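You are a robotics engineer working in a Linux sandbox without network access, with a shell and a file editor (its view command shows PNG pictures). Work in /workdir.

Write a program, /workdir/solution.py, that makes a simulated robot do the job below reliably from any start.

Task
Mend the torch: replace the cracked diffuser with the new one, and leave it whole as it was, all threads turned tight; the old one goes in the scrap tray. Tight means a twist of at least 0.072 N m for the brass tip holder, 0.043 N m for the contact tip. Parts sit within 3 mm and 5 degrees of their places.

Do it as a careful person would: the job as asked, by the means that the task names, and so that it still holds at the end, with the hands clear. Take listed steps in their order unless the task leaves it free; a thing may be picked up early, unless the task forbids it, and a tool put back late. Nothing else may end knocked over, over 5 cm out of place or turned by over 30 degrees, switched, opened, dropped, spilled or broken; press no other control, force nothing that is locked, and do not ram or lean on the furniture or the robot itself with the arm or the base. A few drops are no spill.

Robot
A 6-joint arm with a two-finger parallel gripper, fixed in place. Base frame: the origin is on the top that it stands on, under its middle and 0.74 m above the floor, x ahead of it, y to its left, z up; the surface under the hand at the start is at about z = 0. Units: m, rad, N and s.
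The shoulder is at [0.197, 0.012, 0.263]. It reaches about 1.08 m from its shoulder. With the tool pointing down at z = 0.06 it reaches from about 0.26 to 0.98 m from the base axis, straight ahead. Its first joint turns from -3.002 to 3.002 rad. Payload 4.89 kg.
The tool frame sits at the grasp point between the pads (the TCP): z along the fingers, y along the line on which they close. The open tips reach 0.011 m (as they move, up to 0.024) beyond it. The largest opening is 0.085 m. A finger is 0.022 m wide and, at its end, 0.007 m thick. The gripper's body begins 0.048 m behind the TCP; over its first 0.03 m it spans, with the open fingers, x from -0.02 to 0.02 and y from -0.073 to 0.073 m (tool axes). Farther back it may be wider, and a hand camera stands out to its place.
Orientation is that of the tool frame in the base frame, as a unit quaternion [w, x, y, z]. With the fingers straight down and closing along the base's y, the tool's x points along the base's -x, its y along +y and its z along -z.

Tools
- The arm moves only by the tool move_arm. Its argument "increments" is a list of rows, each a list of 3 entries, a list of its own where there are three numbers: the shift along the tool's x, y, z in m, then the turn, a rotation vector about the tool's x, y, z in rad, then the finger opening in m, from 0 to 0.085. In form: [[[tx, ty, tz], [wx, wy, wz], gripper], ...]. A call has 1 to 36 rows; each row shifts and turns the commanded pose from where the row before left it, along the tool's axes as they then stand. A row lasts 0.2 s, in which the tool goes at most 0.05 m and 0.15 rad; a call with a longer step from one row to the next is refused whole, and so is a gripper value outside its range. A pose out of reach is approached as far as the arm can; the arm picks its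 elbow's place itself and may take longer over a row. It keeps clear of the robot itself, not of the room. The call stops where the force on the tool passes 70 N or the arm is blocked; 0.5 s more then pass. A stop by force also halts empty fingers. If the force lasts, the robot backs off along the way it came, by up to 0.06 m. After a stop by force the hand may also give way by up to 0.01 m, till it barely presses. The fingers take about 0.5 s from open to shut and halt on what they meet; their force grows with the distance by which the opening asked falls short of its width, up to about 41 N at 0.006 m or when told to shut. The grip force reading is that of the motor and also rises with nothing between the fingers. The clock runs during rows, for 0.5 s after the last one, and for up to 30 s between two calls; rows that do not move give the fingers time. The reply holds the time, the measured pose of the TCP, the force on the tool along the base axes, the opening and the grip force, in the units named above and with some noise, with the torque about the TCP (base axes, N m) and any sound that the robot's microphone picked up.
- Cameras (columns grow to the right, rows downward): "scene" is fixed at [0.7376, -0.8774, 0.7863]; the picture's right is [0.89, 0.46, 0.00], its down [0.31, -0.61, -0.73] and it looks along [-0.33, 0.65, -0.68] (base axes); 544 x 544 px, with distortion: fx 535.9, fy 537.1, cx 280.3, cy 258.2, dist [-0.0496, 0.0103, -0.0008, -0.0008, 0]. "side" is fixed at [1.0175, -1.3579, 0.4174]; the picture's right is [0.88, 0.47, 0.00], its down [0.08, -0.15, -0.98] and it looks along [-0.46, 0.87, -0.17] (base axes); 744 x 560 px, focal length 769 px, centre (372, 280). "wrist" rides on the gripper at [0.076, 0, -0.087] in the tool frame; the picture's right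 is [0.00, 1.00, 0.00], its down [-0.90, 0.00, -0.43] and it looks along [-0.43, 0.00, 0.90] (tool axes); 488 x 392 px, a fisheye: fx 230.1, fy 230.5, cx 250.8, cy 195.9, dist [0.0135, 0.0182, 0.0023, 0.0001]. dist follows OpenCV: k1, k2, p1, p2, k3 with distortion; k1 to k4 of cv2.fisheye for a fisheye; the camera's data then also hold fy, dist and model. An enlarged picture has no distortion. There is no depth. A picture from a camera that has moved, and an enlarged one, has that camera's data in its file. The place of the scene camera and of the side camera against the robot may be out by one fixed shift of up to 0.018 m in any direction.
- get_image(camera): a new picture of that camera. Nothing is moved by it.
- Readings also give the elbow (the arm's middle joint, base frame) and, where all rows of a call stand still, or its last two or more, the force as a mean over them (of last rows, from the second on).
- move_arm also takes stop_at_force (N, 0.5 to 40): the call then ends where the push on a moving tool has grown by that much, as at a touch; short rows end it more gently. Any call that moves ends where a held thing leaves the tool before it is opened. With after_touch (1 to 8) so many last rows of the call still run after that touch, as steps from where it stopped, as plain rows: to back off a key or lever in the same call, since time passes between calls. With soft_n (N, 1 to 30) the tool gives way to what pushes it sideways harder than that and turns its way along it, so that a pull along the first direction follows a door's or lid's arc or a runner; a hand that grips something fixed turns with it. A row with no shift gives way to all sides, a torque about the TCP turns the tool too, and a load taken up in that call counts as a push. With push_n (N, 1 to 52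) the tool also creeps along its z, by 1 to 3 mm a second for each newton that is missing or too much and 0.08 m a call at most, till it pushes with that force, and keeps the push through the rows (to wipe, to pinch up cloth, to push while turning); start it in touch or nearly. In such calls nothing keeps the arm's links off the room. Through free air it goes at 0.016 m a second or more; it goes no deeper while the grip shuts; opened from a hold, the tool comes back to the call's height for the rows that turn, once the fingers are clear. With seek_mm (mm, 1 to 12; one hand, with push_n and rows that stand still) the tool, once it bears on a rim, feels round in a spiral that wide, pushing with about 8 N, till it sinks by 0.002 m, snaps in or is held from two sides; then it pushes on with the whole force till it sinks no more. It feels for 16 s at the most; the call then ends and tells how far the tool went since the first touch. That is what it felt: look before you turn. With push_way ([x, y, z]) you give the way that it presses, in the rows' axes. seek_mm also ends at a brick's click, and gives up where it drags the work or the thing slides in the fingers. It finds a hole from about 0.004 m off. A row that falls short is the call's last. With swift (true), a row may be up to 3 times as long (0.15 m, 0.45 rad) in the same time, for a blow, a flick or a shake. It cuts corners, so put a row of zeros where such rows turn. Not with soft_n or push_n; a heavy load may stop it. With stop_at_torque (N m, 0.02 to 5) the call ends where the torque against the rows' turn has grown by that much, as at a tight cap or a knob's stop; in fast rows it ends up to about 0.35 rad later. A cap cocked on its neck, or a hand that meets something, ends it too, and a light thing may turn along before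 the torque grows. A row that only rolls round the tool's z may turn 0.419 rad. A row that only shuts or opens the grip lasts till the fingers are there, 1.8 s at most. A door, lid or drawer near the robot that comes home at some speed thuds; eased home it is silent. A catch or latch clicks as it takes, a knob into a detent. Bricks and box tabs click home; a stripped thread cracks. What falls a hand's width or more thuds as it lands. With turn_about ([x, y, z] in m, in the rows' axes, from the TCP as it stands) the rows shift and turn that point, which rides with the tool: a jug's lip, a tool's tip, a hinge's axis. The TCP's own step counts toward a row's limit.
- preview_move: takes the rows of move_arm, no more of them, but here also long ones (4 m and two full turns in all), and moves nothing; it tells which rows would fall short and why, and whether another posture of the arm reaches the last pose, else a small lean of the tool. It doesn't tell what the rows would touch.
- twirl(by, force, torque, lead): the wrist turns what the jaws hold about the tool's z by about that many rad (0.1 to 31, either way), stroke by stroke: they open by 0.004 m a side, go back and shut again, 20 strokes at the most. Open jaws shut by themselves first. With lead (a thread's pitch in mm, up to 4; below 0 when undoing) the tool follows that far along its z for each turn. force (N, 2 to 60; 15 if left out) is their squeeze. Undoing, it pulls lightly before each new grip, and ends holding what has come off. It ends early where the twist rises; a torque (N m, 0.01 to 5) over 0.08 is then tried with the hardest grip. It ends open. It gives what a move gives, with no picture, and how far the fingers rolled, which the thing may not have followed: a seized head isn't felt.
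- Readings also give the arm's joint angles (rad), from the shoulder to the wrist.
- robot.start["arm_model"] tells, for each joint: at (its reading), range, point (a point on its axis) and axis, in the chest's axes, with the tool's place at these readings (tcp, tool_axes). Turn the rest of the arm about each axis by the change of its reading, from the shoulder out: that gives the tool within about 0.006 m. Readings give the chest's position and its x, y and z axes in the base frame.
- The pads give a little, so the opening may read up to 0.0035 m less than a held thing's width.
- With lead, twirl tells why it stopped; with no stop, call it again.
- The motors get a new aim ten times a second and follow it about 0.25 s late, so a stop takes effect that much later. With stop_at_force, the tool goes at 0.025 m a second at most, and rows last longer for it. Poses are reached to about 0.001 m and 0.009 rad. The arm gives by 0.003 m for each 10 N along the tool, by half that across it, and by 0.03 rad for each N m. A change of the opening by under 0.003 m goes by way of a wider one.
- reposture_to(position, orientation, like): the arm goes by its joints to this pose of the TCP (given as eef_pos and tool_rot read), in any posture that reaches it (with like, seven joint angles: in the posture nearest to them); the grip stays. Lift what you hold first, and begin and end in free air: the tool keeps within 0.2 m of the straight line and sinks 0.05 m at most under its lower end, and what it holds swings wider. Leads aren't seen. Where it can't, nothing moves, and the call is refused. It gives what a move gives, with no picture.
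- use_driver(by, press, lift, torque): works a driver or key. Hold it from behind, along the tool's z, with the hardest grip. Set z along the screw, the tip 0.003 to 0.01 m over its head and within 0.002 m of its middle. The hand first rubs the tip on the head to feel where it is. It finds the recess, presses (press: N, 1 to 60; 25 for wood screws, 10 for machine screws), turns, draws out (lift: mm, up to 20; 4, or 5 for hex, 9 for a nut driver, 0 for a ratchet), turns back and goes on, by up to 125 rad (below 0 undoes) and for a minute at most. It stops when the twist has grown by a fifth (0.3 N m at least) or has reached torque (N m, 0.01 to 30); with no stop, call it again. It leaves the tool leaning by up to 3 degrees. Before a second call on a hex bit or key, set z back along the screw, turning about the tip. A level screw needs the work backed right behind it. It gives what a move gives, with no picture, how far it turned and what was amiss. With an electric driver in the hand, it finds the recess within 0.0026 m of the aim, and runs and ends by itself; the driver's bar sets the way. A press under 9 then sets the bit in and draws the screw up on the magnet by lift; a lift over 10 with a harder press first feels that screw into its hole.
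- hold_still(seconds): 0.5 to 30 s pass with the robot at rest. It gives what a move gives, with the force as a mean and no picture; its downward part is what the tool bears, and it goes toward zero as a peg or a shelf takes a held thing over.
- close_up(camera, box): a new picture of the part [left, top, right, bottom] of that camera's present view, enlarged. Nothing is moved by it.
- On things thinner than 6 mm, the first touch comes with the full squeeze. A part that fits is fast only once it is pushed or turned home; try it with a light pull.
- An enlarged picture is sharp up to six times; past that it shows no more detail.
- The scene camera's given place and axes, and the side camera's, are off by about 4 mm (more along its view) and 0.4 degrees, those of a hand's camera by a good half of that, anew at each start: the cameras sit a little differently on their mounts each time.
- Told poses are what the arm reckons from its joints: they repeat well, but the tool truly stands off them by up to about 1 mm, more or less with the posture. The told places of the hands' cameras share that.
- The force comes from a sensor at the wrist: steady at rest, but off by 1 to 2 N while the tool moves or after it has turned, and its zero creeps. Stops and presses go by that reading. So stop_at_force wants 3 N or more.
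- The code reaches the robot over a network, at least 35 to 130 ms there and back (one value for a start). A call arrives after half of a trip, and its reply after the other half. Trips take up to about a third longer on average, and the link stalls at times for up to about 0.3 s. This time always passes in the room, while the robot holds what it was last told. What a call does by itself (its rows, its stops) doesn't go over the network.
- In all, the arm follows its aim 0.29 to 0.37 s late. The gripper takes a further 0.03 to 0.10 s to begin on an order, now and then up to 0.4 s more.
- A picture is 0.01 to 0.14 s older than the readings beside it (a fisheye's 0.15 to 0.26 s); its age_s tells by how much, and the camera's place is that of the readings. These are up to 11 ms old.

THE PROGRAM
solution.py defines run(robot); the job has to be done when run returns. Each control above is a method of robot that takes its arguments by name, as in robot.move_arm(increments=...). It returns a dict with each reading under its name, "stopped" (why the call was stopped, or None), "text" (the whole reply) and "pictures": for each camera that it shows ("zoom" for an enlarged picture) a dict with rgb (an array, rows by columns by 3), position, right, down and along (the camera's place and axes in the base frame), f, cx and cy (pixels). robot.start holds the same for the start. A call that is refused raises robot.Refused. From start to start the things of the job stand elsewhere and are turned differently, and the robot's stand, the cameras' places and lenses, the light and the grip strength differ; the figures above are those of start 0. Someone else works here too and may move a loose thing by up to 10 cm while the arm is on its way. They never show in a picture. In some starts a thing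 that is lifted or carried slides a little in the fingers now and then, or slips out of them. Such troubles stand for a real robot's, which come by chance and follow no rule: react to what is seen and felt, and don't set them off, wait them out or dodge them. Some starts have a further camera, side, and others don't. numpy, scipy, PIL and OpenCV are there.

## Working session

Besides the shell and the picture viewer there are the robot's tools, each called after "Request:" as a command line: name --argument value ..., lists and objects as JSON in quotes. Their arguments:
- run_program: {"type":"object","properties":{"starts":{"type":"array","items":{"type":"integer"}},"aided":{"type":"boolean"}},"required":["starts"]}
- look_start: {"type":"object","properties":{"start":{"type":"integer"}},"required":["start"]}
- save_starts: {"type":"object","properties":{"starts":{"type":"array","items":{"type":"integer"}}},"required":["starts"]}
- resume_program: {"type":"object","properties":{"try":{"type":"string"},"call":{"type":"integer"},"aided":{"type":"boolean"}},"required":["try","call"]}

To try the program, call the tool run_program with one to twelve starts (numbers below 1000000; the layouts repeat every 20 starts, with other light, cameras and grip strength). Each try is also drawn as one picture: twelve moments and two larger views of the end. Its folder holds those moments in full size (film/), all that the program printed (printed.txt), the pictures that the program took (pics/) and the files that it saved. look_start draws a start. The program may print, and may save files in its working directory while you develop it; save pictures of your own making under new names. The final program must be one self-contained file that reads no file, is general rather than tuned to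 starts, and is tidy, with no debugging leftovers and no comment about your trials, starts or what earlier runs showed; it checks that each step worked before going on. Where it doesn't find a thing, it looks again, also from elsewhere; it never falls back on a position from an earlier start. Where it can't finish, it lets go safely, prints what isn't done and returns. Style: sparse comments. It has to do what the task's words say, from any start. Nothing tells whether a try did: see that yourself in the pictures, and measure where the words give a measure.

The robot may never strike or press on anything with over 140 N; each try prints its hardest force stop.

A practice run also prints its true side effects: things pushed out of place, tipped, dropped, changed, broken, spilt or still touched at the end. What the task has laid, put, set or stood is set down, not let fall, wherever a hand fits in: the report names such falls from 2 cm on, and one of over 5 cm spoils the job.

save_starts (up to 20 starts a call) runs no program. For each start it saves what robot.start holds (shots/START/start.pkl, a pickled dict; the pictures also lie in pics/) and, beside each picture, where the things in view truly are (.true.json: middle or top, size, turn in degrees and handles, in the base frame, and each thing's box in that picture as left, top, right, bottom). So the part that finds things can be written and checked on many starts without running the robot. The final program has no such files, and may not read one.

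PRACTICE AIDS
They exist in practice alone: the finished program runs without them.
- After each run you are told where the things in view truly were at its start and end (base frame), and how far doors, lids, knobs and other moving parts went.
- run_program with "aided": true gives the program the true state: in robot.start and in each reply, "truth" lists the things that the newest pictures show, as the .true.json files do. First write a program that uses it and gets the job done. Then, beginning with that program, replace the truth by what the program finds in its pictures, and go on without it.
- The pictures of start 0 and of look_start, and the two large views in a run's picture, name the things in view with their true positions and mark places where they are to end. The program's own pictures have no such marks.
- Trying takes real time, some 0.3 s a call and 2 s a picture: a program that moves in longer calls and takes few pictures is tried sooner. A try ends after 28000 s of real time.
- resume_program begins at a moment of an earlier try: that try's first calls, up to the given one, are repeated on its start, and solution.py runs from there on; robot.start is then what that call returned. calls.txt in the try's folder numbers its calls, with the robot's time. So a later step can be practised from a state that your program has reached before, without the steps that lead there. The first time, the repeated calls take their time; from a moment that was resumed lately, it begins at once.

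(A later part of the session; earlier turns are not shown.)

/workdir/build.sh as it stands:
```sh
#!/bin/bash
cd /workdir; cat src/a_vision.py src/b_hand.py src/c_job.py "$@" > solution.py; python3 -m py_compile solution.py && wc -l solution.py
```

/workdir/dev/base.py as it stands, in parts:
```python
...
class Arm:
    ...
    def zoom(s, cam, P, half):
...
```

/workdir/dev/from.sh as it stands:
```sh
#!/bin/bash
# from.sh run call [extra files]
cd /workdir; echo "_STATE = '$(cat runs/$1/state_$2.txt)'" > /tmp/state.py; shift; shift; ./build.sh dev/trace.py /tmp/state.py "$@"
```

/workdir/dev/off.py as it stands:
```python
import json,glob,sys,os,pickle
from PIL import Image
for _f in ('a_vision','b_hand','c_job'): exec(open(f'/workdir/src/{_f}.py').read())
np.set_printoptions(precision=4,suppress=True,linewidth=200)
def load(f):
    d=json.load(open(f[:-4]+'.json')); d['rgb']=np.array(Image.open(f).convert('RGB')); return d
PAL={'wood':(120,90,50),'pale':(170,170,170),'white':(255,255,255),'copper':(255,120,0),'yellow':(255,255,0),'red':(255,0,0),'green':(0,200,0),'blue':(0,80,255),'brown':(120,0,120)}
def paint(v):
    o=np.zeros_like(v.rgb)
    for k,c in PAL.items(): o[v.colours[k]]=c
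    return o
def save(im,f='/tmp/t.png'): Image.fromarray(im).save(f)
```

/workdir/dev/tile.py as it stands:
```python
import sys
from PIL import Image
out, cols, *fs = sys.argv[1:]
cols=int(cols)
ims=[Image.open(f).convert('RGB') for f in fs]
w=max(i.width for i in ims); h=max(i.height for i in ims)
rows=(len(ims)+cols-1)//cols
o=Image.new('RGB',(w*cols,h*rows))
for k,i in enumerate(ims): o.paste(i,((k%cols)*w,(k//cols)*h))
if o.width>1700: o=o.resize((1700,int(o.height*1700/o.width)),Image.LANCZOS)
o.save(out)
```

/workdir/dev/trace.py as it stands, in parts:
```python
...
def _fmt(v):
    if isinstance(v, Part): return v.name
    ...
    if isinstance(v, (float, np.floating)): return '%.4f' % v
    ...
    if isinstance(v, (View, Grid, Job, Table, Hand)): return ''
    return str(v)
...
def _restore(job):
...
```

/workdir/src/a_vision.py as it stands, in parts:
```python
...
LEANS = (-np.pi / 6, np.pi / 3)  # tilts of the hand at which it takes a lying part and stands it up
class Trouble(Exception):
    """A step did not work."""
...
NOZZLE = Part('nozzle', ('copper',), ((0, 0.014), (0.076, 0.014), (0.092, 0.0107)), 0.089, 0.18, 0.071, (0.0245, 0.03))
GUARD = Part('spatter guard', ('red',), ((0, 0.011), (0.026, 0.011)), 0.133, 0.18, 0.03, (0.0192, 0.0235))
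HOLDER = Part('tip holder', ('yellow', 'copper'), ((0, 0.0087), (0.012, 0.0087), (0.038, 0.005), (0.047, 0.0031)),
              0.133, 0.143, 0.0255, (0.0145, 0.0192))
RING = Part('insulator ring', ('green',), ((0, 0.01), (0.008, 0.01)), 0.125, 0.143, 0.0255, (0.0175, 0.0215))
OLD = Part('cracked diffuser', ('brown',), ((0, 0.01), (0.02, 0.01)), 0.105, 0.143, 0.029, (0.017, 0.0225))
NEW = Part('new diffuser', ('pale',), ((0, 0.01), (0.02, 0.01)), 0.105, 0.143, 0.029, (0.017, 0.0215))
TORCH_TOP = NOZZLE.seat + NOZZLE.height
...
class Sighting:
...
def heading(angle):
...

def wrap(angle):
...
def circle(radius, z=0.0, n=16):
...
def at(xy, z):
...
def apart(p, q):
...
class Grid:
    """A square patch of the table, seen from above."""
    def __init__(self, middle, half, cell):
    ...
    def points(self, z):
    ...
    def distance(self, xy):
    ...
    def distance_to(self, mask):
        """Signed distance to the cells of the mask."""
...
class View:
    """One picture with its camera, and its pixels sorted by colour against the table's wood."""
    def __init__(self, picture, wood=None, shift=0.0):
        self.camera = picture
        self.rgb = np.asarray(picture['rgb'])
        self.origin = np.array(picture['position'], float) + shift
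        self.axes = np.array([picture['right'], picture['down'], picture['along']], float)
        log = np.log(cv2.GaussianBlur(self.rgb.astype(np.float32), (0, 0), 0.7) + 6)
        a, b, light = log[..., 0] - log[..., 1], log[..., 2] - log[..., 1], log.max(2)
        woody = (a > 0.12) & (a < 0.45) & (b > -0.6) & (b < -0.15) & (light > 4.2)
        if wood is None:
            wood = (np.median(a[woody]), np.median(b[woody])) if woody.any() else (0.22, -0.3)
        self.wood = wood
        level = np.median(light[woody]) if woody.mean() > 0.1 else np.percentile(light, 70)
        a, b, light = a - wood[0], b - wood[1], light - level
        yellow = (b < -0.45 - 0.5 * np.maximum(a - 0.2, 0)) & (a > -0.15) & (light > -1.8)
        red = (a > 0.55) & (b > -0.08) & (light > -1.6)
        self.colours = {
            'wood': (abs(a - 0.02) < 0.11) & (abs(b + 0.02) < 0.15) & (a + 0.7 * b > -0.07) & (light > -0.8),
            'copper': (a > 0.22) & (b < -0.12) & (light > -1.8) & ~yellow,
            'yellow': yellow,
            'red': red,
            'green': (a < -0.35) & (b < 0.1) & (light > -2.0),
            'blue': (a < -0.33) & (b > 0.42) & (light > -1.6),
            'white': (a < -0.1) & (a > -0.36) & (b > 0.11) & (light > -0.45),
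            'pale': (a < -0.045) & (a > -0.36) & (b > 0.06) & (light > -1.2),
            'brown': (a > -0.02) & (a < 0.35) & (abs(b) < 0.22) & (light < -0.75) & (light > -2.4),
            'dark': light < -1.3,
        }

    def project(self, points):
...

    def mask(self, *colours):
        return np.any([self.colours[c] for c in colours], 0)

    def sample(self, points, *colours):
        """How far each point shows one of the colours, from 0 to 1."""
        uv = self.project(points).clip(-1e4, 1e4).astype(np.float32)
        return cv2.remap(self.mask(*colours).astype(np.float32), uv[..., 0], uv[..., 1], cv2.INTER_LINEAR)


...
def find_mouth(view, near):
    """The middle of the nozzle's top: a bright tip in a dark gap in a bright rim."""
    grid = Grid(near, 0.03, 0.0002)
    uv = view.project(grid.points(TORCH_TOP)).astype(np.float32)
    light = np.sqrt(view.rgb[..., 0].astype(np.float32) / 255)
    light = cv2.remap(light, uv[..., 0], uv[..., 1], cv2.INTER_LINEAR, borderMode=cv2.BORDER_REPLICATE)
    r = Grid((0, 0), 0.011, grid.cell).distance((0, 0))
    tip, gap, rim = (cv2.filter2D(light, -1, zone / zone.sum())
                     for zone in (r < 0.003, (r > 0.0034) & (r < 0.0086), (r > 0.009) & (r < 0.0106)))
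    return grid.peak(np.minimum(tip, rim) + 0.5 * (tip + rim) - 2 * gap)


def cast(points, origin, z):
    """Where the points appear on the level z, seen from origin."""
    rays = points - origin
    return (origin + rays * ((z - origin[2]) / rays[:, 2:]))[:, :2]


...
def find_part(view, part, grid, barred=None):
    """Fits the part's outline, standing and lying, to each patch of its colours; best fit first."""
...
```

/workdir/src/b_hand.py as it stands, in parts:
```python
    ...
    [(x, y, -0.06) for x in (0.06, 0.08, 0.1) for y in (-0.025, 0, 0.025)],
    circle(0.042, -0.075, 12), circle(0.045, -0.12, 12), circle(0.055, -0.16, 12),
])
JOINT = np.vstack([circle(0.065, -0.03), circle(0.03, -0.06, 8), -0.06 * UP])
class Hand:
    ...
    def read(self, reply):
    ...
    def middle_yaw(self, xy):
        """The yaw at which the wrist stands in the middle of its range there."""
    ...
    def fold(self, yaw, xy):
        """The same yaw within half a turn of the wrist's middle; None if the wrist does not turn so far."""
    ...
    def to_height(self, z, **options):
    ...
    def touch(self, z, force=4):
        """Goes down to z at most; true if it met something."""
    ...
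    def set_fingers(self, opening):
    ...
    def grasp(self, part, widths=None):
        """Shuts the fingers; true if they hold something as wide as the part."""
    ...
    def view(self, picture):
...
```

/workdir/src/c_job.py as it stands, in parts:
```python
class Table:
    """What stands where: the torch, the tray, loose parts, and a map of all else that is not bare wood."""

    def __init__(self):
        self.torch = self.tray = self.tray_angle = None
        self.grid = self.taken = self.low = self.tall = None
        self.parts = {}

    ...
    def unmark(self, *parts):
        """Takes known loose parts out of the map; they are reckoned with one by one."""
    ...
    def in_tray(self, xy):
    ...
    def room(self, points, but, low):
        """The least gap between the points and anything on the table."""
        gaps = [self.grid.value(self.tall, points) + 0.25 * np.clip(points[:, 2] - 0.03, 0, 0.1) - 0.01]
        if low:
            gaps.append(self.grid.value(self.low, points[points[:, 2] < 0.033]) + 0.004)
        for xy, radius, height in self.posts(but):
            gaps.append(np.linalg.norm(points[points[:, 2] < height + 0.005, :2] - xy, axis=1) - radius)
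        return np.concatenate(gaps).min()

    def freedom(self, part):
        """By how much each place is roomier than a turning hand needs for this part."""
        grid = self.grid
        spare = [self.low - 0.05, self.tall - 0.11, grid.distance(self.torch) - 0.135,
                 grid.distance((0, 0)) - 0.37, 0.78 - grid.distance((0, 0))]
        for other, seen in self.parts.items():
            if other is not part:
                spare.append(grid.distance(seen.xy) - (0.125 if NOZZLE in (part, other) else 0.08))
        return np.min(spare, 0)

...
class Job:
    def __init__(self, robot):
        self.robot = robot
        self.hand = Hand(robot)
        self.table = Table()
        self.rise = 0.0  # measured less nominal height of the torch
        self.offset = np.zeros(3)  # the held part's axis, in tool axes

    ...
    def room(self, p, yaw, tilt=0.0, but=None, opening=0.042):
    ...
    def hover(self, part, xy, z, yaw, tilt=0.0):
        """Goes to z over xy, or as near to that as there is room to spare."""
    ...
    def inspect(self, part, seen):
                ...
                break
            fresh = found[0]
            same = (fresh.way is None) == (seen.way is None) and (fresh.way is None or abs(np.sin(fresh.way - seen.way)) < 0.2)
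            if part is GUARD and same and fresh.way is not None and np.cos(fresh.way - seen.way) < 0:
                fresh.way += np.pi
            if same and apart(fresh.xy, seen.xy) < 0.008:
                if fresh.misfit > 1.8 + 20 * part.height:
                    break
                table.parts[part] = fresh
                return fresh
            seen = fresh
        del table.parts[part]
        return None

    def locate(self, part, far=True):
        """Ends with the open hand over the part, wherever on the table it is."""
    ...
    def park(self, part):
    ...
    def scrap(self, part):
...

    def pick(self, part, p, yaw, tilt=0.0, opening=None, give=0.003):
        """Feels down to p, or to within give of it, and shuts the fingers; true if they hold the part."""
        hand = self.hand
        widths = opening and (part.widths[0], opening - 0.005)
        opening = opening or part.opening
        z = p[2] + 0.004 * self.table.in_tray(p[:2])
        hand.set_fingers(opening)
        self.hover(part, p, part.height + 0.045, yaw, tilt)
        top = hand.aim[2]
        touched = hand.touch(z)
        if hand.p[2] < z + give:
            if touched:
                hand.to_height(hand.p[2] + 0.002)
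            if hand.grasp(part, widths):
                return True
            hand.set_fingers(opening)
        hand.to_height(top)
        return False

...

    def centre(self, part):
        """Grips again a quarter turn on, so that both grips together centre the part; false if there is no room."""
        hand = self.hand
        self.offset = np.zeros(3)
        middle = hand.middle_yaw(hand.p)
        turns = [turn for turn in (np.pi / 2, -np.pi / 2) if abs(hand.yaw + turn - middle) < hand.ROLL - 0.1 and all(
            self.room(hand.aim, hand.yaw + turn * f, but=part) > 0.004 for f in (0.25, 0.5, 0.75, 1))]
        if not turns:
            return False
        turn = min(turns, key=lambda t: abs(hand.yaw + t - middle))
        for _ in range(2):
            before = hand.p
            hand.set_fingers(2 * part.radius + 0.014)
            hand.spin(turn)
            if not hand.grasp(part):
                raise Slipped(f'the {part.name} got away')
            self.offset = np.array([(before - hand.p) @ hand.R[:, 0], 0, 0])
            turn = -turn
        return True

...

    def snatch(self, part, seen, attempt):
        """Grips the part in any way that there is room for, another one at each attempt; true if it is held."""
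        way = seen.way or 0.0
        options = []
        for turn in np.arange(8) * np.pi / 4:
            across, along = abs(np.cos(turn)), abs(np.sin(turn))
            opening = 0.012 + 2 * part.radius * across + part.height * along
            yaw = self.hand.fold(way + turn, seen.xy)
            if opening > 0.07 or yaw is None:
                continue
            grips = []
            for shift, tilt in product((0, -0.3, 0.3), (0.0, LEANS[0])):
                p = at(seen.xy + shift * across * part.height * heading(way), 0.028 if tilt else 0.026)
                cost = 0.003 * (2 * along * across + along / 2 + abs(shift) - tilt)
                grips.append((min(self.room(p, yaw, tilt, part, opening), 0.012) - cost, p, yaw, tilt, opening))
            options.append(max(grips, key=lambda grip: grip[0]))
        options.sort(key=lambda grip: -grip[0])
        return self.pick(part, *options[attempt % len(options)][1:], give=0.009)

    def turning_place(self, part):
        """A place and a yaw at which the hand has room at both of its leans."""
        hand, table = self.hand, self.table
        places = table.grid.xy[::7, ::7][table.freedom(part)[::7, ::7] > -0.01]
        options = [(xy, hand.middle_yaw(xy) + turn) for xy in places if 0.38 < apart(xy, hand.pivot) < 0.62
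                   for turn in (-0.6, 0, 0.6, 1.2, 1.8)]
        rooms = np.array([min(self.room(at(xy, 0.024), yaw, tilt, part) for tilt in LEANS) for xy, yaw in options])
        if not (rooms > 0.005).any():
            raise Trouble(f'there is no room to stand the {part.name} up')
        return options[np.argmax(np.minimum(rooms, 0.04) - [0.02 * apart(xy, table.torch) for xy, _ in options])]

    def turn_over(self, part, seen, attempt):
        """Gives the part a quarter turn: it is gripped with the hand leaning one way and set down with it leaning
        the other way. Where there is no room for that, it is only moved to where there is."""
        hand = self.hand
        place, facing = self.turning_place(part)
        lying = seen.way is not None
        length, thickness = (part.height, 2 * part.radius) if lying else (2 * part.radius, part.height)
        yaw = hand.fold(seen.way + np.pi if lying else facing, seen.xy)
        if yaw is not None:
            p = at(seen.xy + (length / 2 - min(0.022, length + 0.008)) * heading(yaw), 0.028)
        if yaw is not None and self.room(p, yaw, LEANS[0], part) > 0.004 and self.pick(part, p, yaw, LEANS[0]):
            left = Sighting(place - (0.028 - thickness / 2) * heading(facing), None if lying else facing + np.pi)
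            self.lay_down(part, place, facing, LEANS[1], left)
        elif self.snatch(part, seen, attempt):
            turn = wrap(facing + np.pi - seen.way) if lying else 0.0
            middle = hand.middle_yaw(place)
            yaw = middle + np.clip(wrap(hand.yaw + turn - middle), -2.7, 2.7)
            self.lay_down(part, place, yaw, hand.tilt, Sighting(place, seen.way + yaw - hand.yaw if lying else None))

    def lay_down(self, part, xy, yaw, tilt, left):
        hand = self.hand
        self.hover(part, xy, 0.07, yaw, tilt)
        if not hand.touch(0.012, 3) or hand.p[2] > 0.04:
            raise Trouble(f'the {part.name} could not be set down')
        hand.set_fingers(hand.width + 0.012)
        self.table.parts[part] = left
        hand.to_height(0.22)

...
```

```bash
cd /workdir && python3 - <<'E'
s=open('src/c_job.py').read()
i=s.index("    def pick(self"); j=s.index("    def centre(self")
s=s[:i]+'''    def pick(self, part, p, yaw, tilt, opening, fallen=True):
        """Feels down to p and shuts the fingers; true if they hold the part."""
        hand = self.hand
        z = p[2] + 0.004 * self.table.in_tray(p[:2])
        hand.set_fingers(opening)
        self.hover(part, p, part.height + 0.045 if not fallen else 0.075, yaw, tilt)
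        top = hand.aim[2]
        touched = hand.touch(z)
        if hand.p[2] < z + (0.009 if fallen else 0.003):
            if touched:
                hand.to_height(hand.p[2] + 0.002)
            if hand.grasp(part, (0.006, opening - 0.005) if fallen else None):
                return True
            hand.set_fingers(opening)
        hand.to_height(top)
        return False

    def fetch(self, part):
        """Ends with the part in the fingers: upright and centred, unless it is scrap."""
        hand, table = self.hand, self.table
        moved, misses = False, 0
        for _ in range(12):
            seen = self.locate(part)
            if seen is None:
                raise Trouble(f'the {part.name} was not found')
            if part is OLD:
                held = self.snatch(part, seen, misses)
            elif seen.way is not None or seen.upturned:
                misses += not self.turn_over(part, seen, misses)
                continue
            else:
                held = self.pick(part, at(seen.xy, part.hold), hand.yaw, 0.0, part.opening, fallen=False)
            if not held:
                misses += 1
            elif part is OLD or self.centre(part) or moved:
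                del table.parts[part]
                return
            else:
                moved = True
                self.park(part)
        raise Trouble(f'the {part.name} could not be picked up')

'''+s[j:]
s=s.replace('''    def snatch(self, part, seen, attempt):
        """Grips the part in any way that there is room for, another one at each attempt; true if it is held."""''','''    def snatch(self, part, seen, misses):
        """Grips the part in any way that there is room for, another one after each miss; true if it is held."""''')
s=s.replace("0.028 if tilt else 0.026)","0.03 if tilt else 0.026)")
s=s.replace("return self.pick(part, *options[attempt % len(options)][1:], give=0.009)","return self.pick(part, *options[misses % len(options)][1:])")
i=s.index("    def turn_over(self"); j=s.index("    def lay_down(self")
s=s[:i]+'''    def turn_over(self, part, seen, misses):
        """Gives the part a quarter turn: it is gripped with the hand leaning one way and set down with it leaning
        the other way. Where there is no room for that, it is only moved to where there is. False after a miss."""
        hand = self.hand
        place, facing = self.turning_place(part)
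        lying = seen.way is not None
        length, thickness = (part.height, 2 * part.radius) if lying else (2 * part.radius, part.height)
        yaw = hand.fold(seen.way + np.pi if lying else facing, seen.xy)
        if yaw is not None:
            p = at(seen.xy + (length / 2 - min(0.024, length + 0.008)) * heading(yaw), 0.03)
            if self.room(p, yaw, LEANS[0], part) > 0.004 and self.pick(part, p, yaw, LEANS[0], part.opening):
                left = Sighting(place - (0.03 - thickness / 2) * heading(facing), None if lying else facing + np.pi)
                self.lay_down(part, place, facing, LEANS[1], left)
                return True
        if not self.snatch(part, seen, misses):
            return False
        middle = hand.middle_yaw(place)
        yaw = middle + np.clip(wrap(hand.yaw + (facing + np.pi - seen.way if lying else 0) - middle), -2.7, 2.7)
        self.lay_down(part, place, yaw, hand.tilt, Sighting(place, seen.way + yaw - hand.yaw if lying else None))
        return True

'''+s[j:]
open('src/c_job.py','w').write(s)
b=open('src/b_hand.py').read()
open('src/b_hand.py','w').write(b)
E
cat > dev/flip.py <<'E'

def plan(job):
    _restore(job)
    def flip(part, n):
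        for k in range(n):
            seen = job.locate(part)
            print(part.name, k, _fmt(seen), 'call', _N[0])
            if seen.way is None: seen.upturned = True
            job.turn_over(part, seen, 0)
        print(part.name, 'end', _fmt(job.locate(part)), 'call', _N[0])
    def away(part):
        job.fetch(part); job.park(part)
    return [('x', flip, (GUARD, 4)), ('x', flip, (NEW, 2)), ('x', flip, (RING, 2)), ('x', flip, (NOZZLE, 2)), ('x', flip, (HOLDER, 2))]
E
ls runs/025_start5/state*; 
```

```text
runs/025_start5/state_119.txt
runs/025_start5/state_132.txt
runs/025_start5/state_14.txt
runs/025_start5/state_147.txt
runs/025_start5/state_19.txt
runs/025_start5/state_192.txt
runs/025_start5/state_220.txt
runs/025_start5/state_31.txt
runs/025_start5/state_320.txt
runs/025_start5/state_329.txt
runs/025_start5/state_367.txt
runs/025_start5/state_396.txt
runs/025_start5/state_44.txt
```

```bash
cd /workdir && dev/from.sh 025_start5 147 dev/flip.py
```

```text
1300 solution.py
```

Request:
resume_program --try "025_start5" --call 147

```text
start 5: the program ran to its end; ended at 390 s after 110 calls; force stops 0; side effects: none; picture: runs/028_start5/film.png
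truly, at the start (base frame, m): diffuser middle [0.458, -0.335, 0.01], turned 27.0 degrees; spatter guard middle [0.414, -0.392, 0.146], turned -45.0 degrees; contact tip middle [0.414, -0.392, 0.164], turned -45.0 degrees; copper nozzle middle [0.414, -0.392, 0.135], turned -45.0 degrees; scrap top [0.393, -0.542, 0.004], turned 131.0 degrees; scrap tray middle [0.393, -0.542, 0.014], turned 131.0 degrees
truly, at the end (base frame, m): diffuser middle [0.458, -0.335, 0.01], turned 27.0 degrees; insulator ring middle [0.564, -0.45, 0.004], turned -42.0 degrees; spatter guard middle [0.194, -0.503, 0.013], turned -87.0 degrees; brass tip holder middle [0.392, -0.254, 0.011], turned 139.0 degrees; contact tip middle [0.392, -0.254, 0.031], turned 139.0 degrees; copper nozzle middle [0.275, -0.41, 0.046], turned -47.0 degrees; cracked diffuser middle [0.395, -0.543, 0.014], turned -108.0 degrees; scrap top [0.393, -0.542, 0.004], turned 131.0 degrees; leaflet middle [0.556, -0.109, 0.133], turned -66.0 degrees; scrap tray middle [0.393, -0.542, 0.014], turned 131.0 degrees
spatter guard 0 S(0.4967 -0.5027 way=None mis=0.63) call 6
spatter guard 1 S(0.1951 -0.5041 way=9.09 mis=0.66) call 28
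spatter guard 2 S(0.1936 -0.5028 way=None mis=0.61) call 51
spatter guard 3 S(0.1959 -0.5034 way=2.79 mis=0.68) call 74
spatter guard end S(0.1933 -0.5022 way=None mis=0.65) call 97
new diffuser 0 S(0.4571 -0.3354 way=None mis=0.47) call 107
Stopped: there is no room to stand the new diffuser up. Not done: x; x; x; x.
```

```bash
cd /workdir && cat > dev/map.py <<'E'
exec(open('/workdir/dev/off.py').read())
import zlib,base64
PARTS={p.name:p for p in (NOZZLE,GUARD,HOLDER,RING,OLD,NEW)}
class R: pass
def mk(run,call):
    s=int(run.split('start')[1])%20
    r=R(); r.start=pickle.load(open(f'/workdir/shots/{s}/start.pkl','rb')); job=Job(r)
    d=pickle.loads(zlib.decompress(base64.b64decode(open(f'/workdir/runs/{run}/state_{call}.txt').read()))); t=job.table
    t.torch,t.tray,t.tray_angle,t.taken=d['torch'],d['tray'],d['tray_angle'],d['taken']
    t.parts={PARTS[k]:Sighting(**v) for k,v in d['parts'].items()}
    t.grid=Grid(t.torch,0.6,0.003); t.tall=t.grid.distance_to(d['tall']); t.unmark(); return job
def draw(job,part=None,marks=()):
    t=job.table; im=np.full(t.taken.shape+(3,),200,np.uint8); im[t.taken]=(90,90,90); im[t.tall<0]=(40,40,100)
    if part: im[t.freedom(part)>0]=(160,255,160)
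    for p,s in t.parts.items(): im[t.grid.distance(s.xy)<p.radius]=(255,0,0)
    im[t.grid.distance(t.torch)<0.014]=(255,140,0); im[t.grid.distance(job.hand.pivot)<0.02]=(0,255,255)
    for xy in marks: im[t.grid.distance(xy)<0.005]=(255,0,255)
    return im[::-1,::-1].copy()
def state(run,step):
    for l in open(f'/workdir/runs/{run}/dbg.txt'):
        if l.startswith(f'== step {step} '): return int(l.split()[-1])
E
cat > /tmp/m.py <<'E'
exec(open('/workdir/dev/map.py').read())
ims=[]
for s in range(2,14):
    run=f'025_start{s}'; job=mk(run,state(run,7)); m=[]
    for part in (NEW,NOZZLE):
        try:
            xy,yaw=job.turning_place(part); print(s,part.name,xy,round(yaw-job.hand.middle_yaw(xy),1),[round(job.room(at(xy,.024),yaw,t,part),3) for t in LEANS])
            if part is NEW: m=[xy+k*heading(yaw) for k in np.arange(0,.21,.01)]
        except Trouble as e: print(s,e)
    ims.append(draw(job,NEW,m))
save(np.vstack([np.hstack(ims[i:i+4]) for i in (0,4,8)]))
E
python3 /tmp/m.py
```

```text
2 new diffuser [ 0.3248 -0.559 ] 0.6 [np.float64(0.015), np.float64(0.022)]
2 nozzle [ 0.2198 -0.37  ] 0.6 [np.float64(0.056), np.float64(0.026)]
3 new diffuser [ 0.226  -0.5508] 1.2 [np.float64(0.028), np.float64(0.019)]
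3 nozzle [ 0.184  -0.4878] 1.2 [np.float64(0.039), np.float64(0.051)]
4 there is no room to stand the new diffuser up
4 nozzle [ 0.304  -0.3336] 0.6 [np.float64(0.047), np.float64(0.046)]
5 new diffuser [ 0.2122 -0.5091] 1.2 [np.float64(0.017), np.float64(0.024)]
5 nozzle [ 0.2332 -0.3621] 0.6 [np.float64(0.051), np.float64(0.047)]
6 new diffuser [ 0.2896 -0.4531] 1.2 [np.float64(0.026), np.float64(0.005)]
6 nozzle [ 0.3946 -0.5161] 0.6 [np.float64(0.042), np.float64(0.074)]
7 new diffuser [ 0.4234 -0.4735] 0.6 [np.float64(0.051), np.float64(0.045)]
7 nozzle [ 0.4024 -0.5155] 0.6 [np.float64(0.023), np.float64(0.034)]
8 new diffuser [ 0.664  -0.0149] 1.2 [np.float64(0.017), np.float64(0.04)]
8 nozzle [0.454  0.0481] 1.8 [np.float64(0.042), np.float64(0.04)]
9 new diffuser [ 0.4516 -0.0183] 1.8 [np.float64(0.038), np.float64(0.035)]
9 nozzle [ 0.2836 -0.3123] 0.6 [np.float64(0.04), np.float64(0.053)]
10 new diffuser [ 0.4431 -0.0679] 1.8 [np.float64(0.04), np.float64(0.008)]
10 nozzle [ 0.2331 -0.3619] 0.6 [np.float64(0.043), np.float64(0.043)]
11 new diffuser [ 0.2126 -0.5095] 1.2 [np.float64(0.025), np.float64(0.02)]
11 nozzle [ 0.2336 -0.3625] 0.6 [np.float64(0.049), np.float64(0.047)]
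12 new diffuser [ 0.2405 -0.5663] 1.2 [np.float64(0.019), np.float64(0.024)]
12 nozzle [ 0.2195 -0.5243] 1.2 [np.float64(0.047), np.float64(0.05)]
13 new diffuser [ 0.2683 -0.3192] 0.6 [np.float64(0.01), np.float64(0.012)]
13 nozzle [ 0.4573 -0.4452] 0.6 [np.float64(0.042), np.float64(0.051)]
```

View /tmp/t.png

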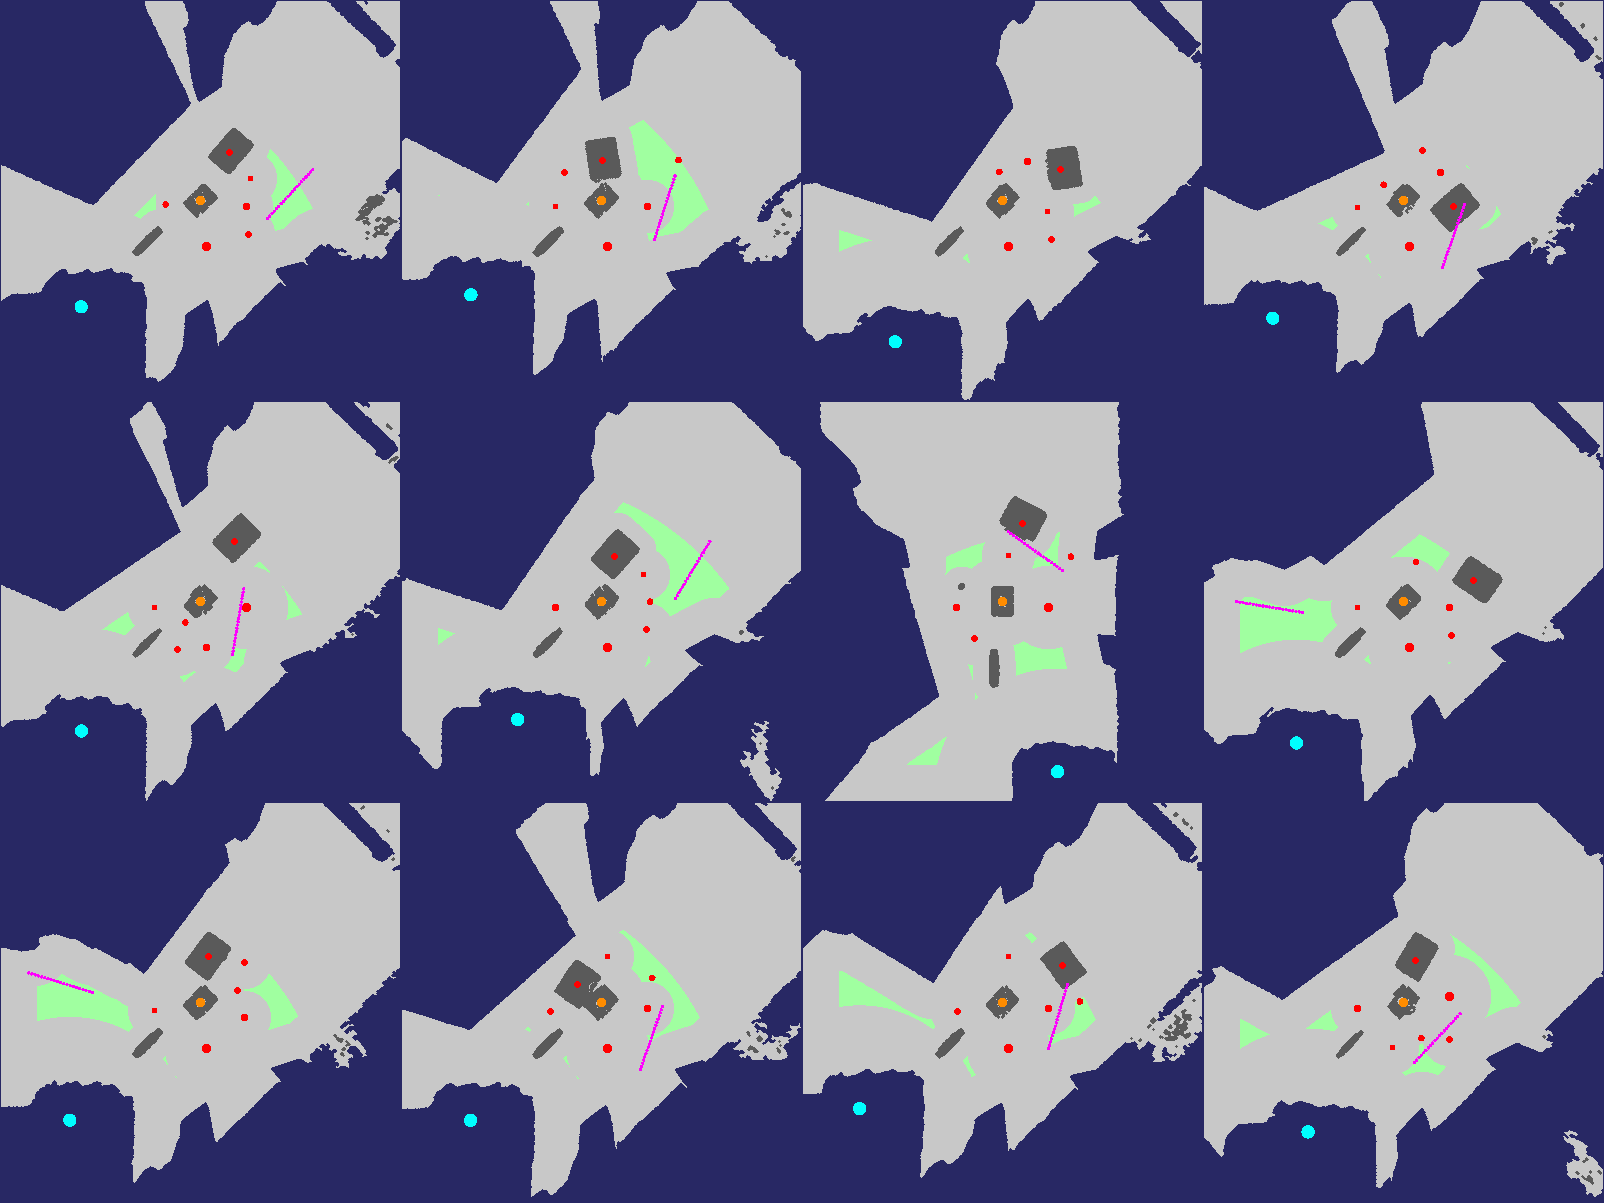

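```bash
cd /workdir && ls runs/028_start5/pics | grep zoom.png | tr '\n' ' '; python3 dev/tile.py /tmp/t.png 3 $(ls runs/028_start5/pics/*zoom.png | tail -6)
```

```text
185_zoom.png 210_zoom.png 235_zoom.png 260_zoom.png 285_zoom.png 292_zoom.png 296_zoom.png 
```

View /tmp/t.png

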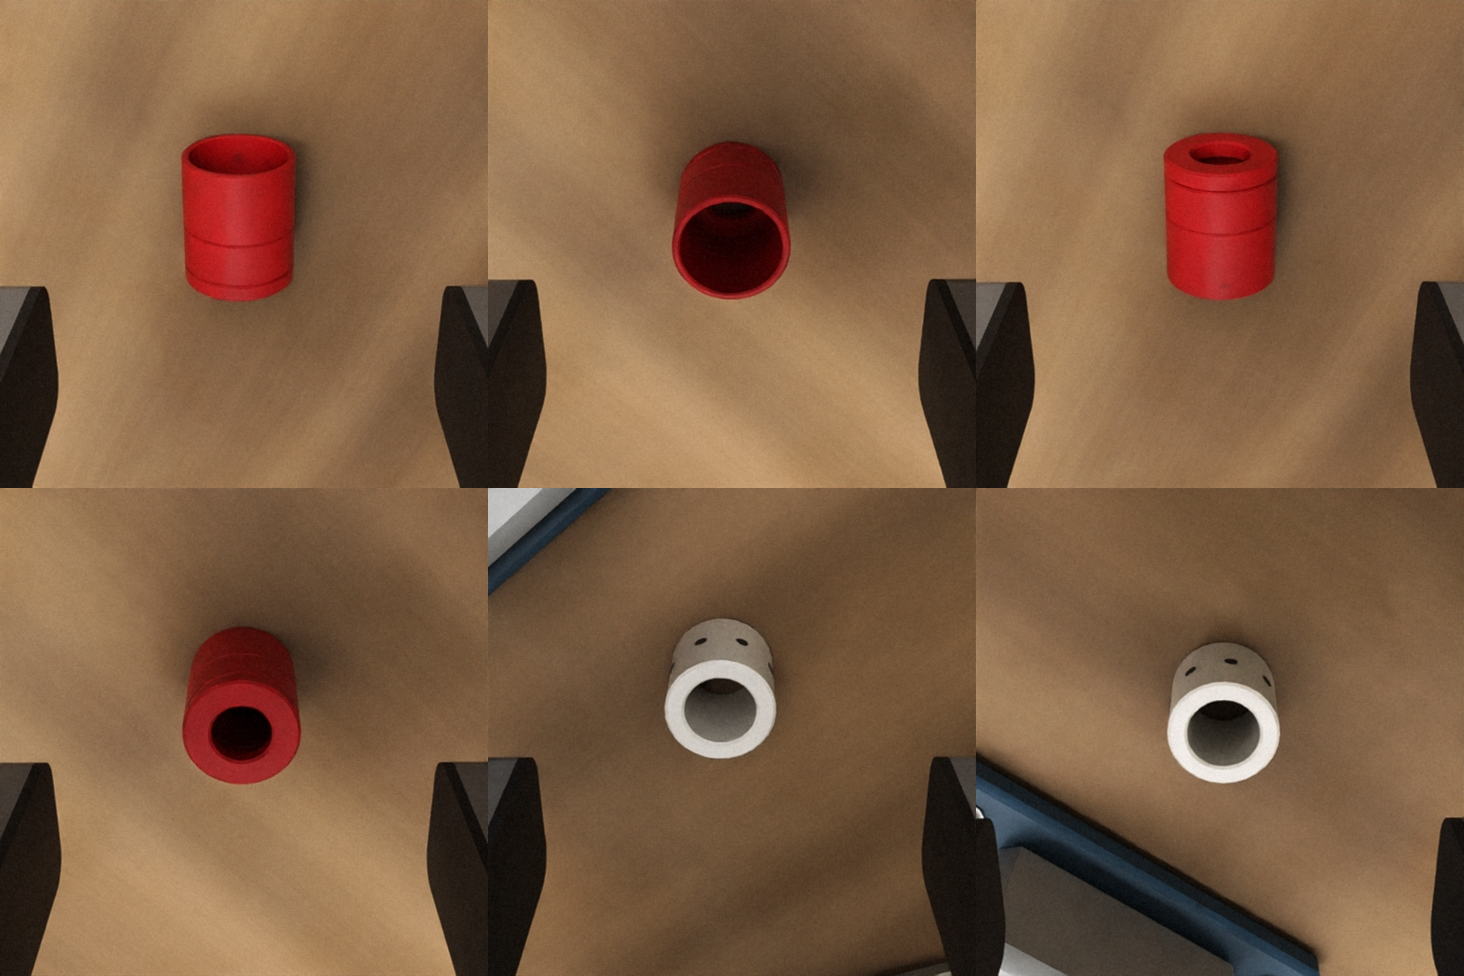

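```bash
cd /workdir && python3 - <<'E'
a=open('src/a_vision.py').read()
a=a.replace('''    def sample(self, points, *colours):
        """How far each point shows one of the colours, from 0 to 1."""
        uv = self.project(points).clip(-1e4, 1e4).astype(np.float32)
        return cv2.remap(self.mask(*colours).astype(np.float32), uv[..., 0], uv[..., 1], cv2.INTER_LINEAR)
''','''    def lookup(self, layer, points):
        uv = self.project(points).clip(-1e4, 1e4).astype(np.float32)
        return cv2.remap(layer.astype(np.float32), uv[..., 0], uv[..., 1], cv2.INTER_LINEAR)

    def sample(self, points, *colours):
        """How far each point shows one of the colours, from 0 to 1."""
        return self.lookup(np.any([self.colours[c] for c in colours], 0), points)

    def redness(self, points):
        return self.lookup(self.rgb[..., 0] / 255, points)
''')
a=a.replace('''    def mask(self, *colours):
        return np.any([self.colours[c] for c in colours], 0)

''','')
a=a.replace('''    uv = view.project(grid.points(TORCH_TOP)).astype(np.float32)
    light = np.sqrt(view.rgb[..., 0].astype(np.float32) / 255)
    light = cv2.remap(light, uv[..., 0], uv[..., 1], cv2.INTER_LINEAR, borderMode=cv2.BORDER_REPLICATE)
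''','''    light = np.sqrt(view.redness(grid.points(TORCH_TOP)))
''')
a=a.replace('''def cast(points''','''def hole_share(view, xy):
    """How much of the standing guard's upper end is dark hole: a third at its top, most at its foot."""
    grid = Grid(xy, 0.011, 0.0003)
    light = view.redness(grid.points(GUARD.height))[grid.distance(xy) < 0.0105]
    return np.mean(light < 0.7 * np.percentile(light, 90))


def cast(points''')
a=a.replace("            'dark': light < -1.3,\n","")
open('src/a_vision.py','w').write(a)
b=open('src/b_hand.py').read()
b=b.replace("    circle(0.042, -0.075, 12), circle(0.045, -0.12, 12), circle(0.055, -0.16, 12),\n","    *[circle(r, -z, 12) for z, r in ((0.075, 0.042), (0.1, 0.044), (0.125, 0.047), (0.15, 0.052), (0.175, 0.055))],\n")
open('src/b_hand.py','w').write(b)
s=open('src/c_job.py').read()
s=s.replace("points[:, 2] < height + 0.005","points[:, 2] < height + 0.012")
s=s.replace('''                    break
                table.parts[part] = fresh
''','''                    break
                fresh.upturned = part is GUARD and fresh.way is None and hole_share(view, fresh.xy) > 0.5
                table.parts[part] = fresh
''')
s=s.replace('''        spare = [self.low - 0.05, self.tall - 0.11, grid.distance(self.torch) - 0.135,
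                 grid.distance((0, 0)) - 0.37, 0.78 - grid.distance((0, 0))]
''','''        spare = [self.low - 0.05, self.tall - 0.11, grid.distance(self.torch) - 0.135,
                 2 * (grid.distance(self.pivot) - 0.34), 2 * (0.8 - grid.distance(self.pivot))]
''')
s=s.replace('''    def __init__(self):
        self.torch = self.tray''','''    def __init__(self, pivot):
        self.pivot = pivot
        self.torch = self.tray''').replace("self.table = Table()","self.table = Table(self.hand.pivot)")
i=s.index("    def turning_place(self"); j=s.index("    def turn_over(self")
s=s[:i]+'''    def turning_place(self, part):
        """A place and a yaw at which the hand has room at both of its leans."""
        hand, table = self.hand, self.table
        spare = table.freedom(part)[::6, ::6]
        best, most = None, -np.inf
        for xy, free in zip(table.grid.xy[::6, ::6][spare > -0.03], spare[spare > -0.03]):
            reach = apart(xy, hand.pivot)
            for turn in np.arange(-0.6 if reach < 0.6 else -1.8, 1.9, 0.4):
                yaw = hand.middle_yaw(xy) + turn
                if reach < 0.38 or apart(xy + 0.21 * heading(yaw), hand.pivot) > 0.82:
                    continue
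                room = min(self.room(at(xy, 0.024), yaw, tilt, part) for tilt in LEANS)
                score = min(room, 0.035) + 0.5 * min(free, 0) - 0.02 * apart(xy, table.torch)
                if room > 0.005 and score > most:
                    best, most = (xy, yaw), score
        if best is None:
            raise Trouble(f'there is no room to stand the {part.name} up')
        return best

'''+s[j:]
open('src/c_job.py','w').write(s)
E
time python3 /tmp/m.py | sed 's/np.float64//g'
cat > /tmp/g.py <<'E'
exec(open('/workdir/dev/off.py').read())
for f in sorted(glob.glob('/workdir/runs/02[58]_start*/pics/*zoom.png')):
    p=load(f); o=np.array(p['position']); d=np.array(p['along'])
    if o[2]>0.2: continue
    v=View(p)
    if v.colours['red'].mean()<0.02: continue
    xy=(o+d*(0.013-o[2])/d[2])[:2]
    s=find_part(v,GUARD,Grid(xy,0.11,0.0005))
    if s and s[0].way is None: print(f[14:],round(s[0].misfit,2),round(hole_share(v,s[0].xy),2),end='; ')
E
python3 /tmp/g.py
```

```text
2 new diffuser [ 0.3368 -0.598 ] 1.0 [(0.035), (0.042)]
2 nozzle [ 0.3908 -0.634 ] 1.4 [(0.042), (0.041)]
3 new diffuser [ 0.463  -0.5418] -1.8 [(0.039), (0.036)]
3 nozzle [ 0.193  -0.4518] 1.0 [(0.041), (0.034)]
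4 new diffuser [ 0.514  -0.6336] 1.8 [(0.02), (0.012)]
4 nozzle [ 0.316  -0.2916] 0.2 [(0.055), (0.036)]
5 new diffuser [ 0.6232 -0.5421] -1.4 [(0.039), (0.035)]
5 nozzle [ 0.2452 -0.3801] 0.6 [(0.056), (0.038)]
6 new diffuser [ 0.5146 -0.5971] 1.8 [(0.046), (0.037)]
6 nozzle [ 0.4426 -0.5071] 1.0 [(0.047), (0.05)]
7 new diffuser [ 0.3904 -0.4555] 0.6 [(0.043), (0.041)]
7 nozzle [ 0.4804 -0.5095] 1.4 [(0.056), (0.04)]
8 new diffuser [0.709  0.2851] -1.0 [(0.034), (0.045)]
8 nozzle [0.511  0.0151] 0.6 [(0.056), (0.035)]
9 new diffuser [ 0.4426 -0.0213] 1.8 [(0.036), (0.041)]
9 nozzle [ 0.3166 -0.3273] 0.6 [(0.049), (0.036)]
10 new diffuser [ 0.4611 -0.5779] 1.4 [(0.041), (0.051)]
10 nozzle [ 0.2451 -0.3619] 0.6 [(0.052), (0.036)]
11 new diffuser [ 0.4616 -0.6145] 1.8 [(0.041), (0.038)]
11 nozzle [ 0.2456 -0.3625] 0.6 [(0.055), (0.036)]
12 new diffuser [ 0.2645 -0.5783] 1.0 [(0.032), (0.021)]
12 nozzle [ 0.2105 -0.3983] 0.6 [(0.051), (0.043)]
13 new diffuser [ 0.5683 -0.5082] 1.4 [(0.035), (0.044)]
13 nozzle [ 0.4603 -0.4542] 0.2 [(0.038), (0.062)]
025_start10/pics/371_zoom.png 0.61 0.3; 025_start11/pics/364_zoom.png 0.11 0.3; 025_start13/pics/373_zoom.png 0.3 0.33; 025_start2/pics/375_zoom.png 0.41 0.3; 025_start3/pics/376_zoom.png 0.27 0.3; 025_start4/pics/373_zoom.png 0.3 0.31; 025_start5/pics/381_zoom.png 0.62 0.29; 025_start6/pics/377_zoom.png 0.32 0.31; 025_start7/pics/365_zoom.png 0.13 0.32; 025_start9/pics/367_zoom.png 0.25 0.3; 028_start5/pics/185_zoom.png 0.66 0.31; 028_start5/pics/235_zoom.png 0.58 0.74; 028_start5/pics/285_zoom.png 0.66 0.29; 
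real	0m11.011s
user	0m11.115s
sys	0m0.098s
```

```bash
cd /workdir && for s in 2 3 4 5 6 7 9 10 11 13; do echo "s$s tighten: $(grep '< tighten(' runs/025_start$s/dbg.txt | sed 's/.*= //' | tr '\n' ' ') | probes: $(grep '< probe' runs/025_start$s/dbg.txt | sed 's/.*probe(\(...\).*= /\1 /' | tr '\n' ' ') | wd $(grep '< work_down' runs/025_start$s/dbg.txt | sed 's/.*= //' | tr '\n' ' ') | nudges $(grep -c 'spin/work_down' runs/025_start$s/dbg.txt) starts $(grep -c 'touch/start_thread' runs/025_start$s/dbg.txt)"; done; awk '/> tighten\(/,/< tighten\(/' runs/025_start4/dbg.txt | cut -c1-130;  awk '/> tighten\(/,/< tighten\(/' runs/025_start9/dbg.txt | cut -c1-130
```

```text
s2 tighten: 0.2400 0.1000  | probes: noz 0.0004 new -0.0001 ins -0.0001 tip -0.0004 spa -0.0002 noz 0.0005  | wd -0.0008 -0.0004 0.0028 -0.0005  | nudges 2 starts 1
s3 tighten: 0.2100 0.1300  | probes: noz 0.0003 noz 0.0066 new 0.0002 ins 0.0001 tip -0.0003 spa 0.0001 noz 0.0000  | wd -0.0005 -0.0018 0.0023 -0.0001  | nudges 5 starts 1
s4 tighten: 0.2000 0.0800  | probes: noz 0.0003 new -0.0003 ins -0.0004 tip -0.0006 spa -0.0003 noz 0.0006  | wd -0.0015 -0.0006 -0.0008 -0.0012  | nudges 2 starts 1
s5 tighten: 0.1800 0.1000  | probes: noz 0.0000 new 0.0002 ins 0.0000 tip 0.0001 spa 0.0000 noz 0.0003  | wd 0.0001 0.0002 -0.0003 -0.0006  | nudges 2 starts 1
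s6 tighten: 0.1700 0.1200  | probes: noz 0.0007 new -0.0003 ins -0.0004 tip -0.0005 spa -0.0003 noz -0.0003  | wd -0.0009 -0.0007 -0.0005 -0.0012  | nudges 1 starts 1
s7 tighten: 0.1800 0.0800  | probes: noz 0.0002 new 0.0003 ins 0.0000 tip -0.0002 spa 0.0002 noz 0.0003  | wd -0.0009 0.0000 0.0025 0.0013  | nudges 3 starts 1
s9 tighten: 0.2200 0.0900  | probes: noz 0.0005 new 0.0000 ins 0.0001 tip -0.0004 spa 0.0002 noz 0.0002  | wd 0.0036 -0.0004 -0.0013 -0.0004  | nudges 3 starts 1
s10 tighten: 0.1800 0.1100  | probes: noz -0.0002 new -0.0000 ins -0.0002 tip -0.0003 spa -0.0001 noz 0.0003 noz 0.0001  | wd 0.0003 0.0003 0.0044 -0.0013 -0.0088  | nudges 2 starts 1
s11 tighten: 0.2200 0.1100  | probes: noz 0.0002 new -0.0003 ins -0.0003 tip -0.0007 spa -0.0005 noz 0.0003  | wd -0.0006 -0.0006 -0.0001 -0.0013  | nudges 3 starts 1
s13 tighten: 0.1900 0.1000  | probes: noz 0.0001 new 0.0001 ins -0.0001 tip -0.0004 spa -0.0002 noz 0.0001  | wd -0.0014 0.0000 -0.0006 0.0005  | nudges 4 starts 1
  > tighten(tip holder 0.1700)
   . #299 t459 set_fingers/tighten p[0.4844, -0.3219, 0.1613] q6 -2.42 w0.0259 F[-0.3, 0.5, -0.5] Tz0.000 
   . #300 t460 set_fingers/grasp p[0.4844, -0.3219, 0.1613] q6 -2.42 w0.0159 F[-0.7, 0.3, -0.2] Tz0.000 
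   . #301 t461 spin/tighten p[0.4844, -0.3219, 0.1613] q6 -2.40 w0.0159 F[-0.6, -0.1, 0.0] Tz0.090 
   . #302 t462 spin/tighten p[0.4844, -0.3219, 0.1613] q6 -2.37 w0.0159 F[-0.5, -0.1, -0.2] Tz0.100 
   . #303 t463 spin/tighten p[0.4844, -0.3219, 0.1613] q6 -2.34 w0.0159 F[-0.4, -0.2, -0.5] Tz0.120 
   . #304 t464 spin/tighten p[0.4844, -0.3219, 0.1613] q6 -2.31 w0.0159 F[-0.4, -0.3, -0.3] Tz0.130 
   . #305 t465 spin/tighten p[0.4844, -0.3219, 0.1613] q6 -2.28 w0.0159 F[-0.3, -0.3, -0.7] Tz0.160 
   . #306 t466 spin/tighten p[0.4843, -0.3219, 0.1613] q6 -2.25 w0.0159 F[-0.3, -0.1, -0.4] Tz0.190 
   . #307 t467 set_fingers/tighten p[0.4844, -0.3219, 0.1613] q6 -2.25 w0.0259 F[-0.2, -0.2, -0.4] Tz-0.010 
  < tighten(tip holder 0.1700) = 0.2000
 > tighten(tip holder 0.0850 [0.0080,0.0125])
  . #319 t481 set_fingers/tighten p[0.4836, -0.3216, 0.1836] q6 -2.20 w0.0259 F[-0.3, 0.1, 0.6] Tz0.030 
  . #320 t482 set_fingers/grasp p[0.4844, -0.3217, 0.1837] q6 -2.20 w0.0104 F[2.7, -1.0, 0.6] Tz0.010 
  . #321 t483 spin/tighten p[0.4845, -0.3216, 0.1837] q6 -2.18 w0.0104 F[0.1, 0.0, 0.7] Tz0.130 
  . #322 t484 set_fingers/tighten p[0.4845, -0.3216, 0.1837] q6 -2.17 w0.0255 F[-0.4, -0.3, 0.6] Tz0.050 
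 < tighten(tip holder 0.0850 [0.0080,0.0125]) = 0.0800
  > tighten(tip holder 0.1700)
   . #293 t419 set_fingers/tighten p[0.4842, -0.3212, 0.1609] q6 -2.40 w0.0259 F[-0.3, 0.3, -0.4] Tz0.020 
   . #294 t420 set_fingers/grasp p[0.4842, -0.3212, 0.161] q6 -2.40 w0.0160 F[-0.7, 0.0, -0.2] Tz0.010 
   . #295 t421 spin/tighten p[0.4842, -0.3212, 0.161] q6 -2.38 w0.0160 F[-0.5, 0.1, 0.2] Tz0.100 
   . #296 t422 spin/tighten p[0.4842, -0.3212, 0.161] q6 -2.35 w0.0160 F[-0.4, 0.0, -0.4] Tz0.110 
   . #297 t423 spin/tighten p[0.4843, -0.3212, 0.161] q6 -2.32 w0.0160 F[-0.3, -0.6, -0.3] Tz0.140 
   . #298 t424 spin/tighten p[0.4843, -0.3212, 0.161] q6 -2.29 w0.0160 F[-0.1, 0.1, 0.0] Tz0.170 
   . #299 t425 spin/tighten p[0.4843, -0.3212, 0.1609] q6 -2.26 w0.0160 F[-0.9, -0.5, -1.1] Tz0.180 
   . #300 t426 spin/tighten p[0.4843, -0.3212, 0.1609] q6 -2.23 w0.0160 F[-0.3, -0.7, -1.3] Tz0.230 
   . #301 t427 set_fingers/tighten p[0.4844, -0.3212, 0.1609] q6 -2.23 w0.0259 F[-0.1, 0.1, -1.5] Tz0.010 
  < tighten(tip holder 0.1700) = 0.2200
 > tighten(tip holder 0.0850 [0.0080,0.0125])
  . #313 t439 set_fingers/tighten p[0.4845, -0.3211, 0.1836] q6 -2.20 w0.0259 F[0.0, 0.0, 0.5] Tz0.020 
  . #314 t440 set_fingers/grasp p[0.4845, -0.3211, 0.1837] q6 -2.20 w0.0104 F[0.0, 0.0, 0.8] Tz0.030 
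  . #315 t441 spin/tighten p[0.4845, -0.3211, 0.1837] q6 -2.18 w0.0104 F[0.2, -0.7, 1.0] Tz0.080 
  . #316 t442 spin/tighten p[0.4846, -0.3211, 0.1837] q6 -2.14 w0.0104 F[-0.3, -0.8, 0.9] Tz0.100 
  . #317 t443 spin/tighten p[0.4846, -0.321, 0.1837] q6 -2.12 w0.0104 F[-0.7, -0.3, 0.1] Tz0.110 
  . #318 t444 set_fingers/tighten p[0.4846, -0.321, 0.1837] q6 -2.11 w0.0259 F[-0.8, -0.5, 0.1] Tz0.020 
 < tighten(tip holder 0.0850 [0.0080,0.0125]) = 0.0900
```

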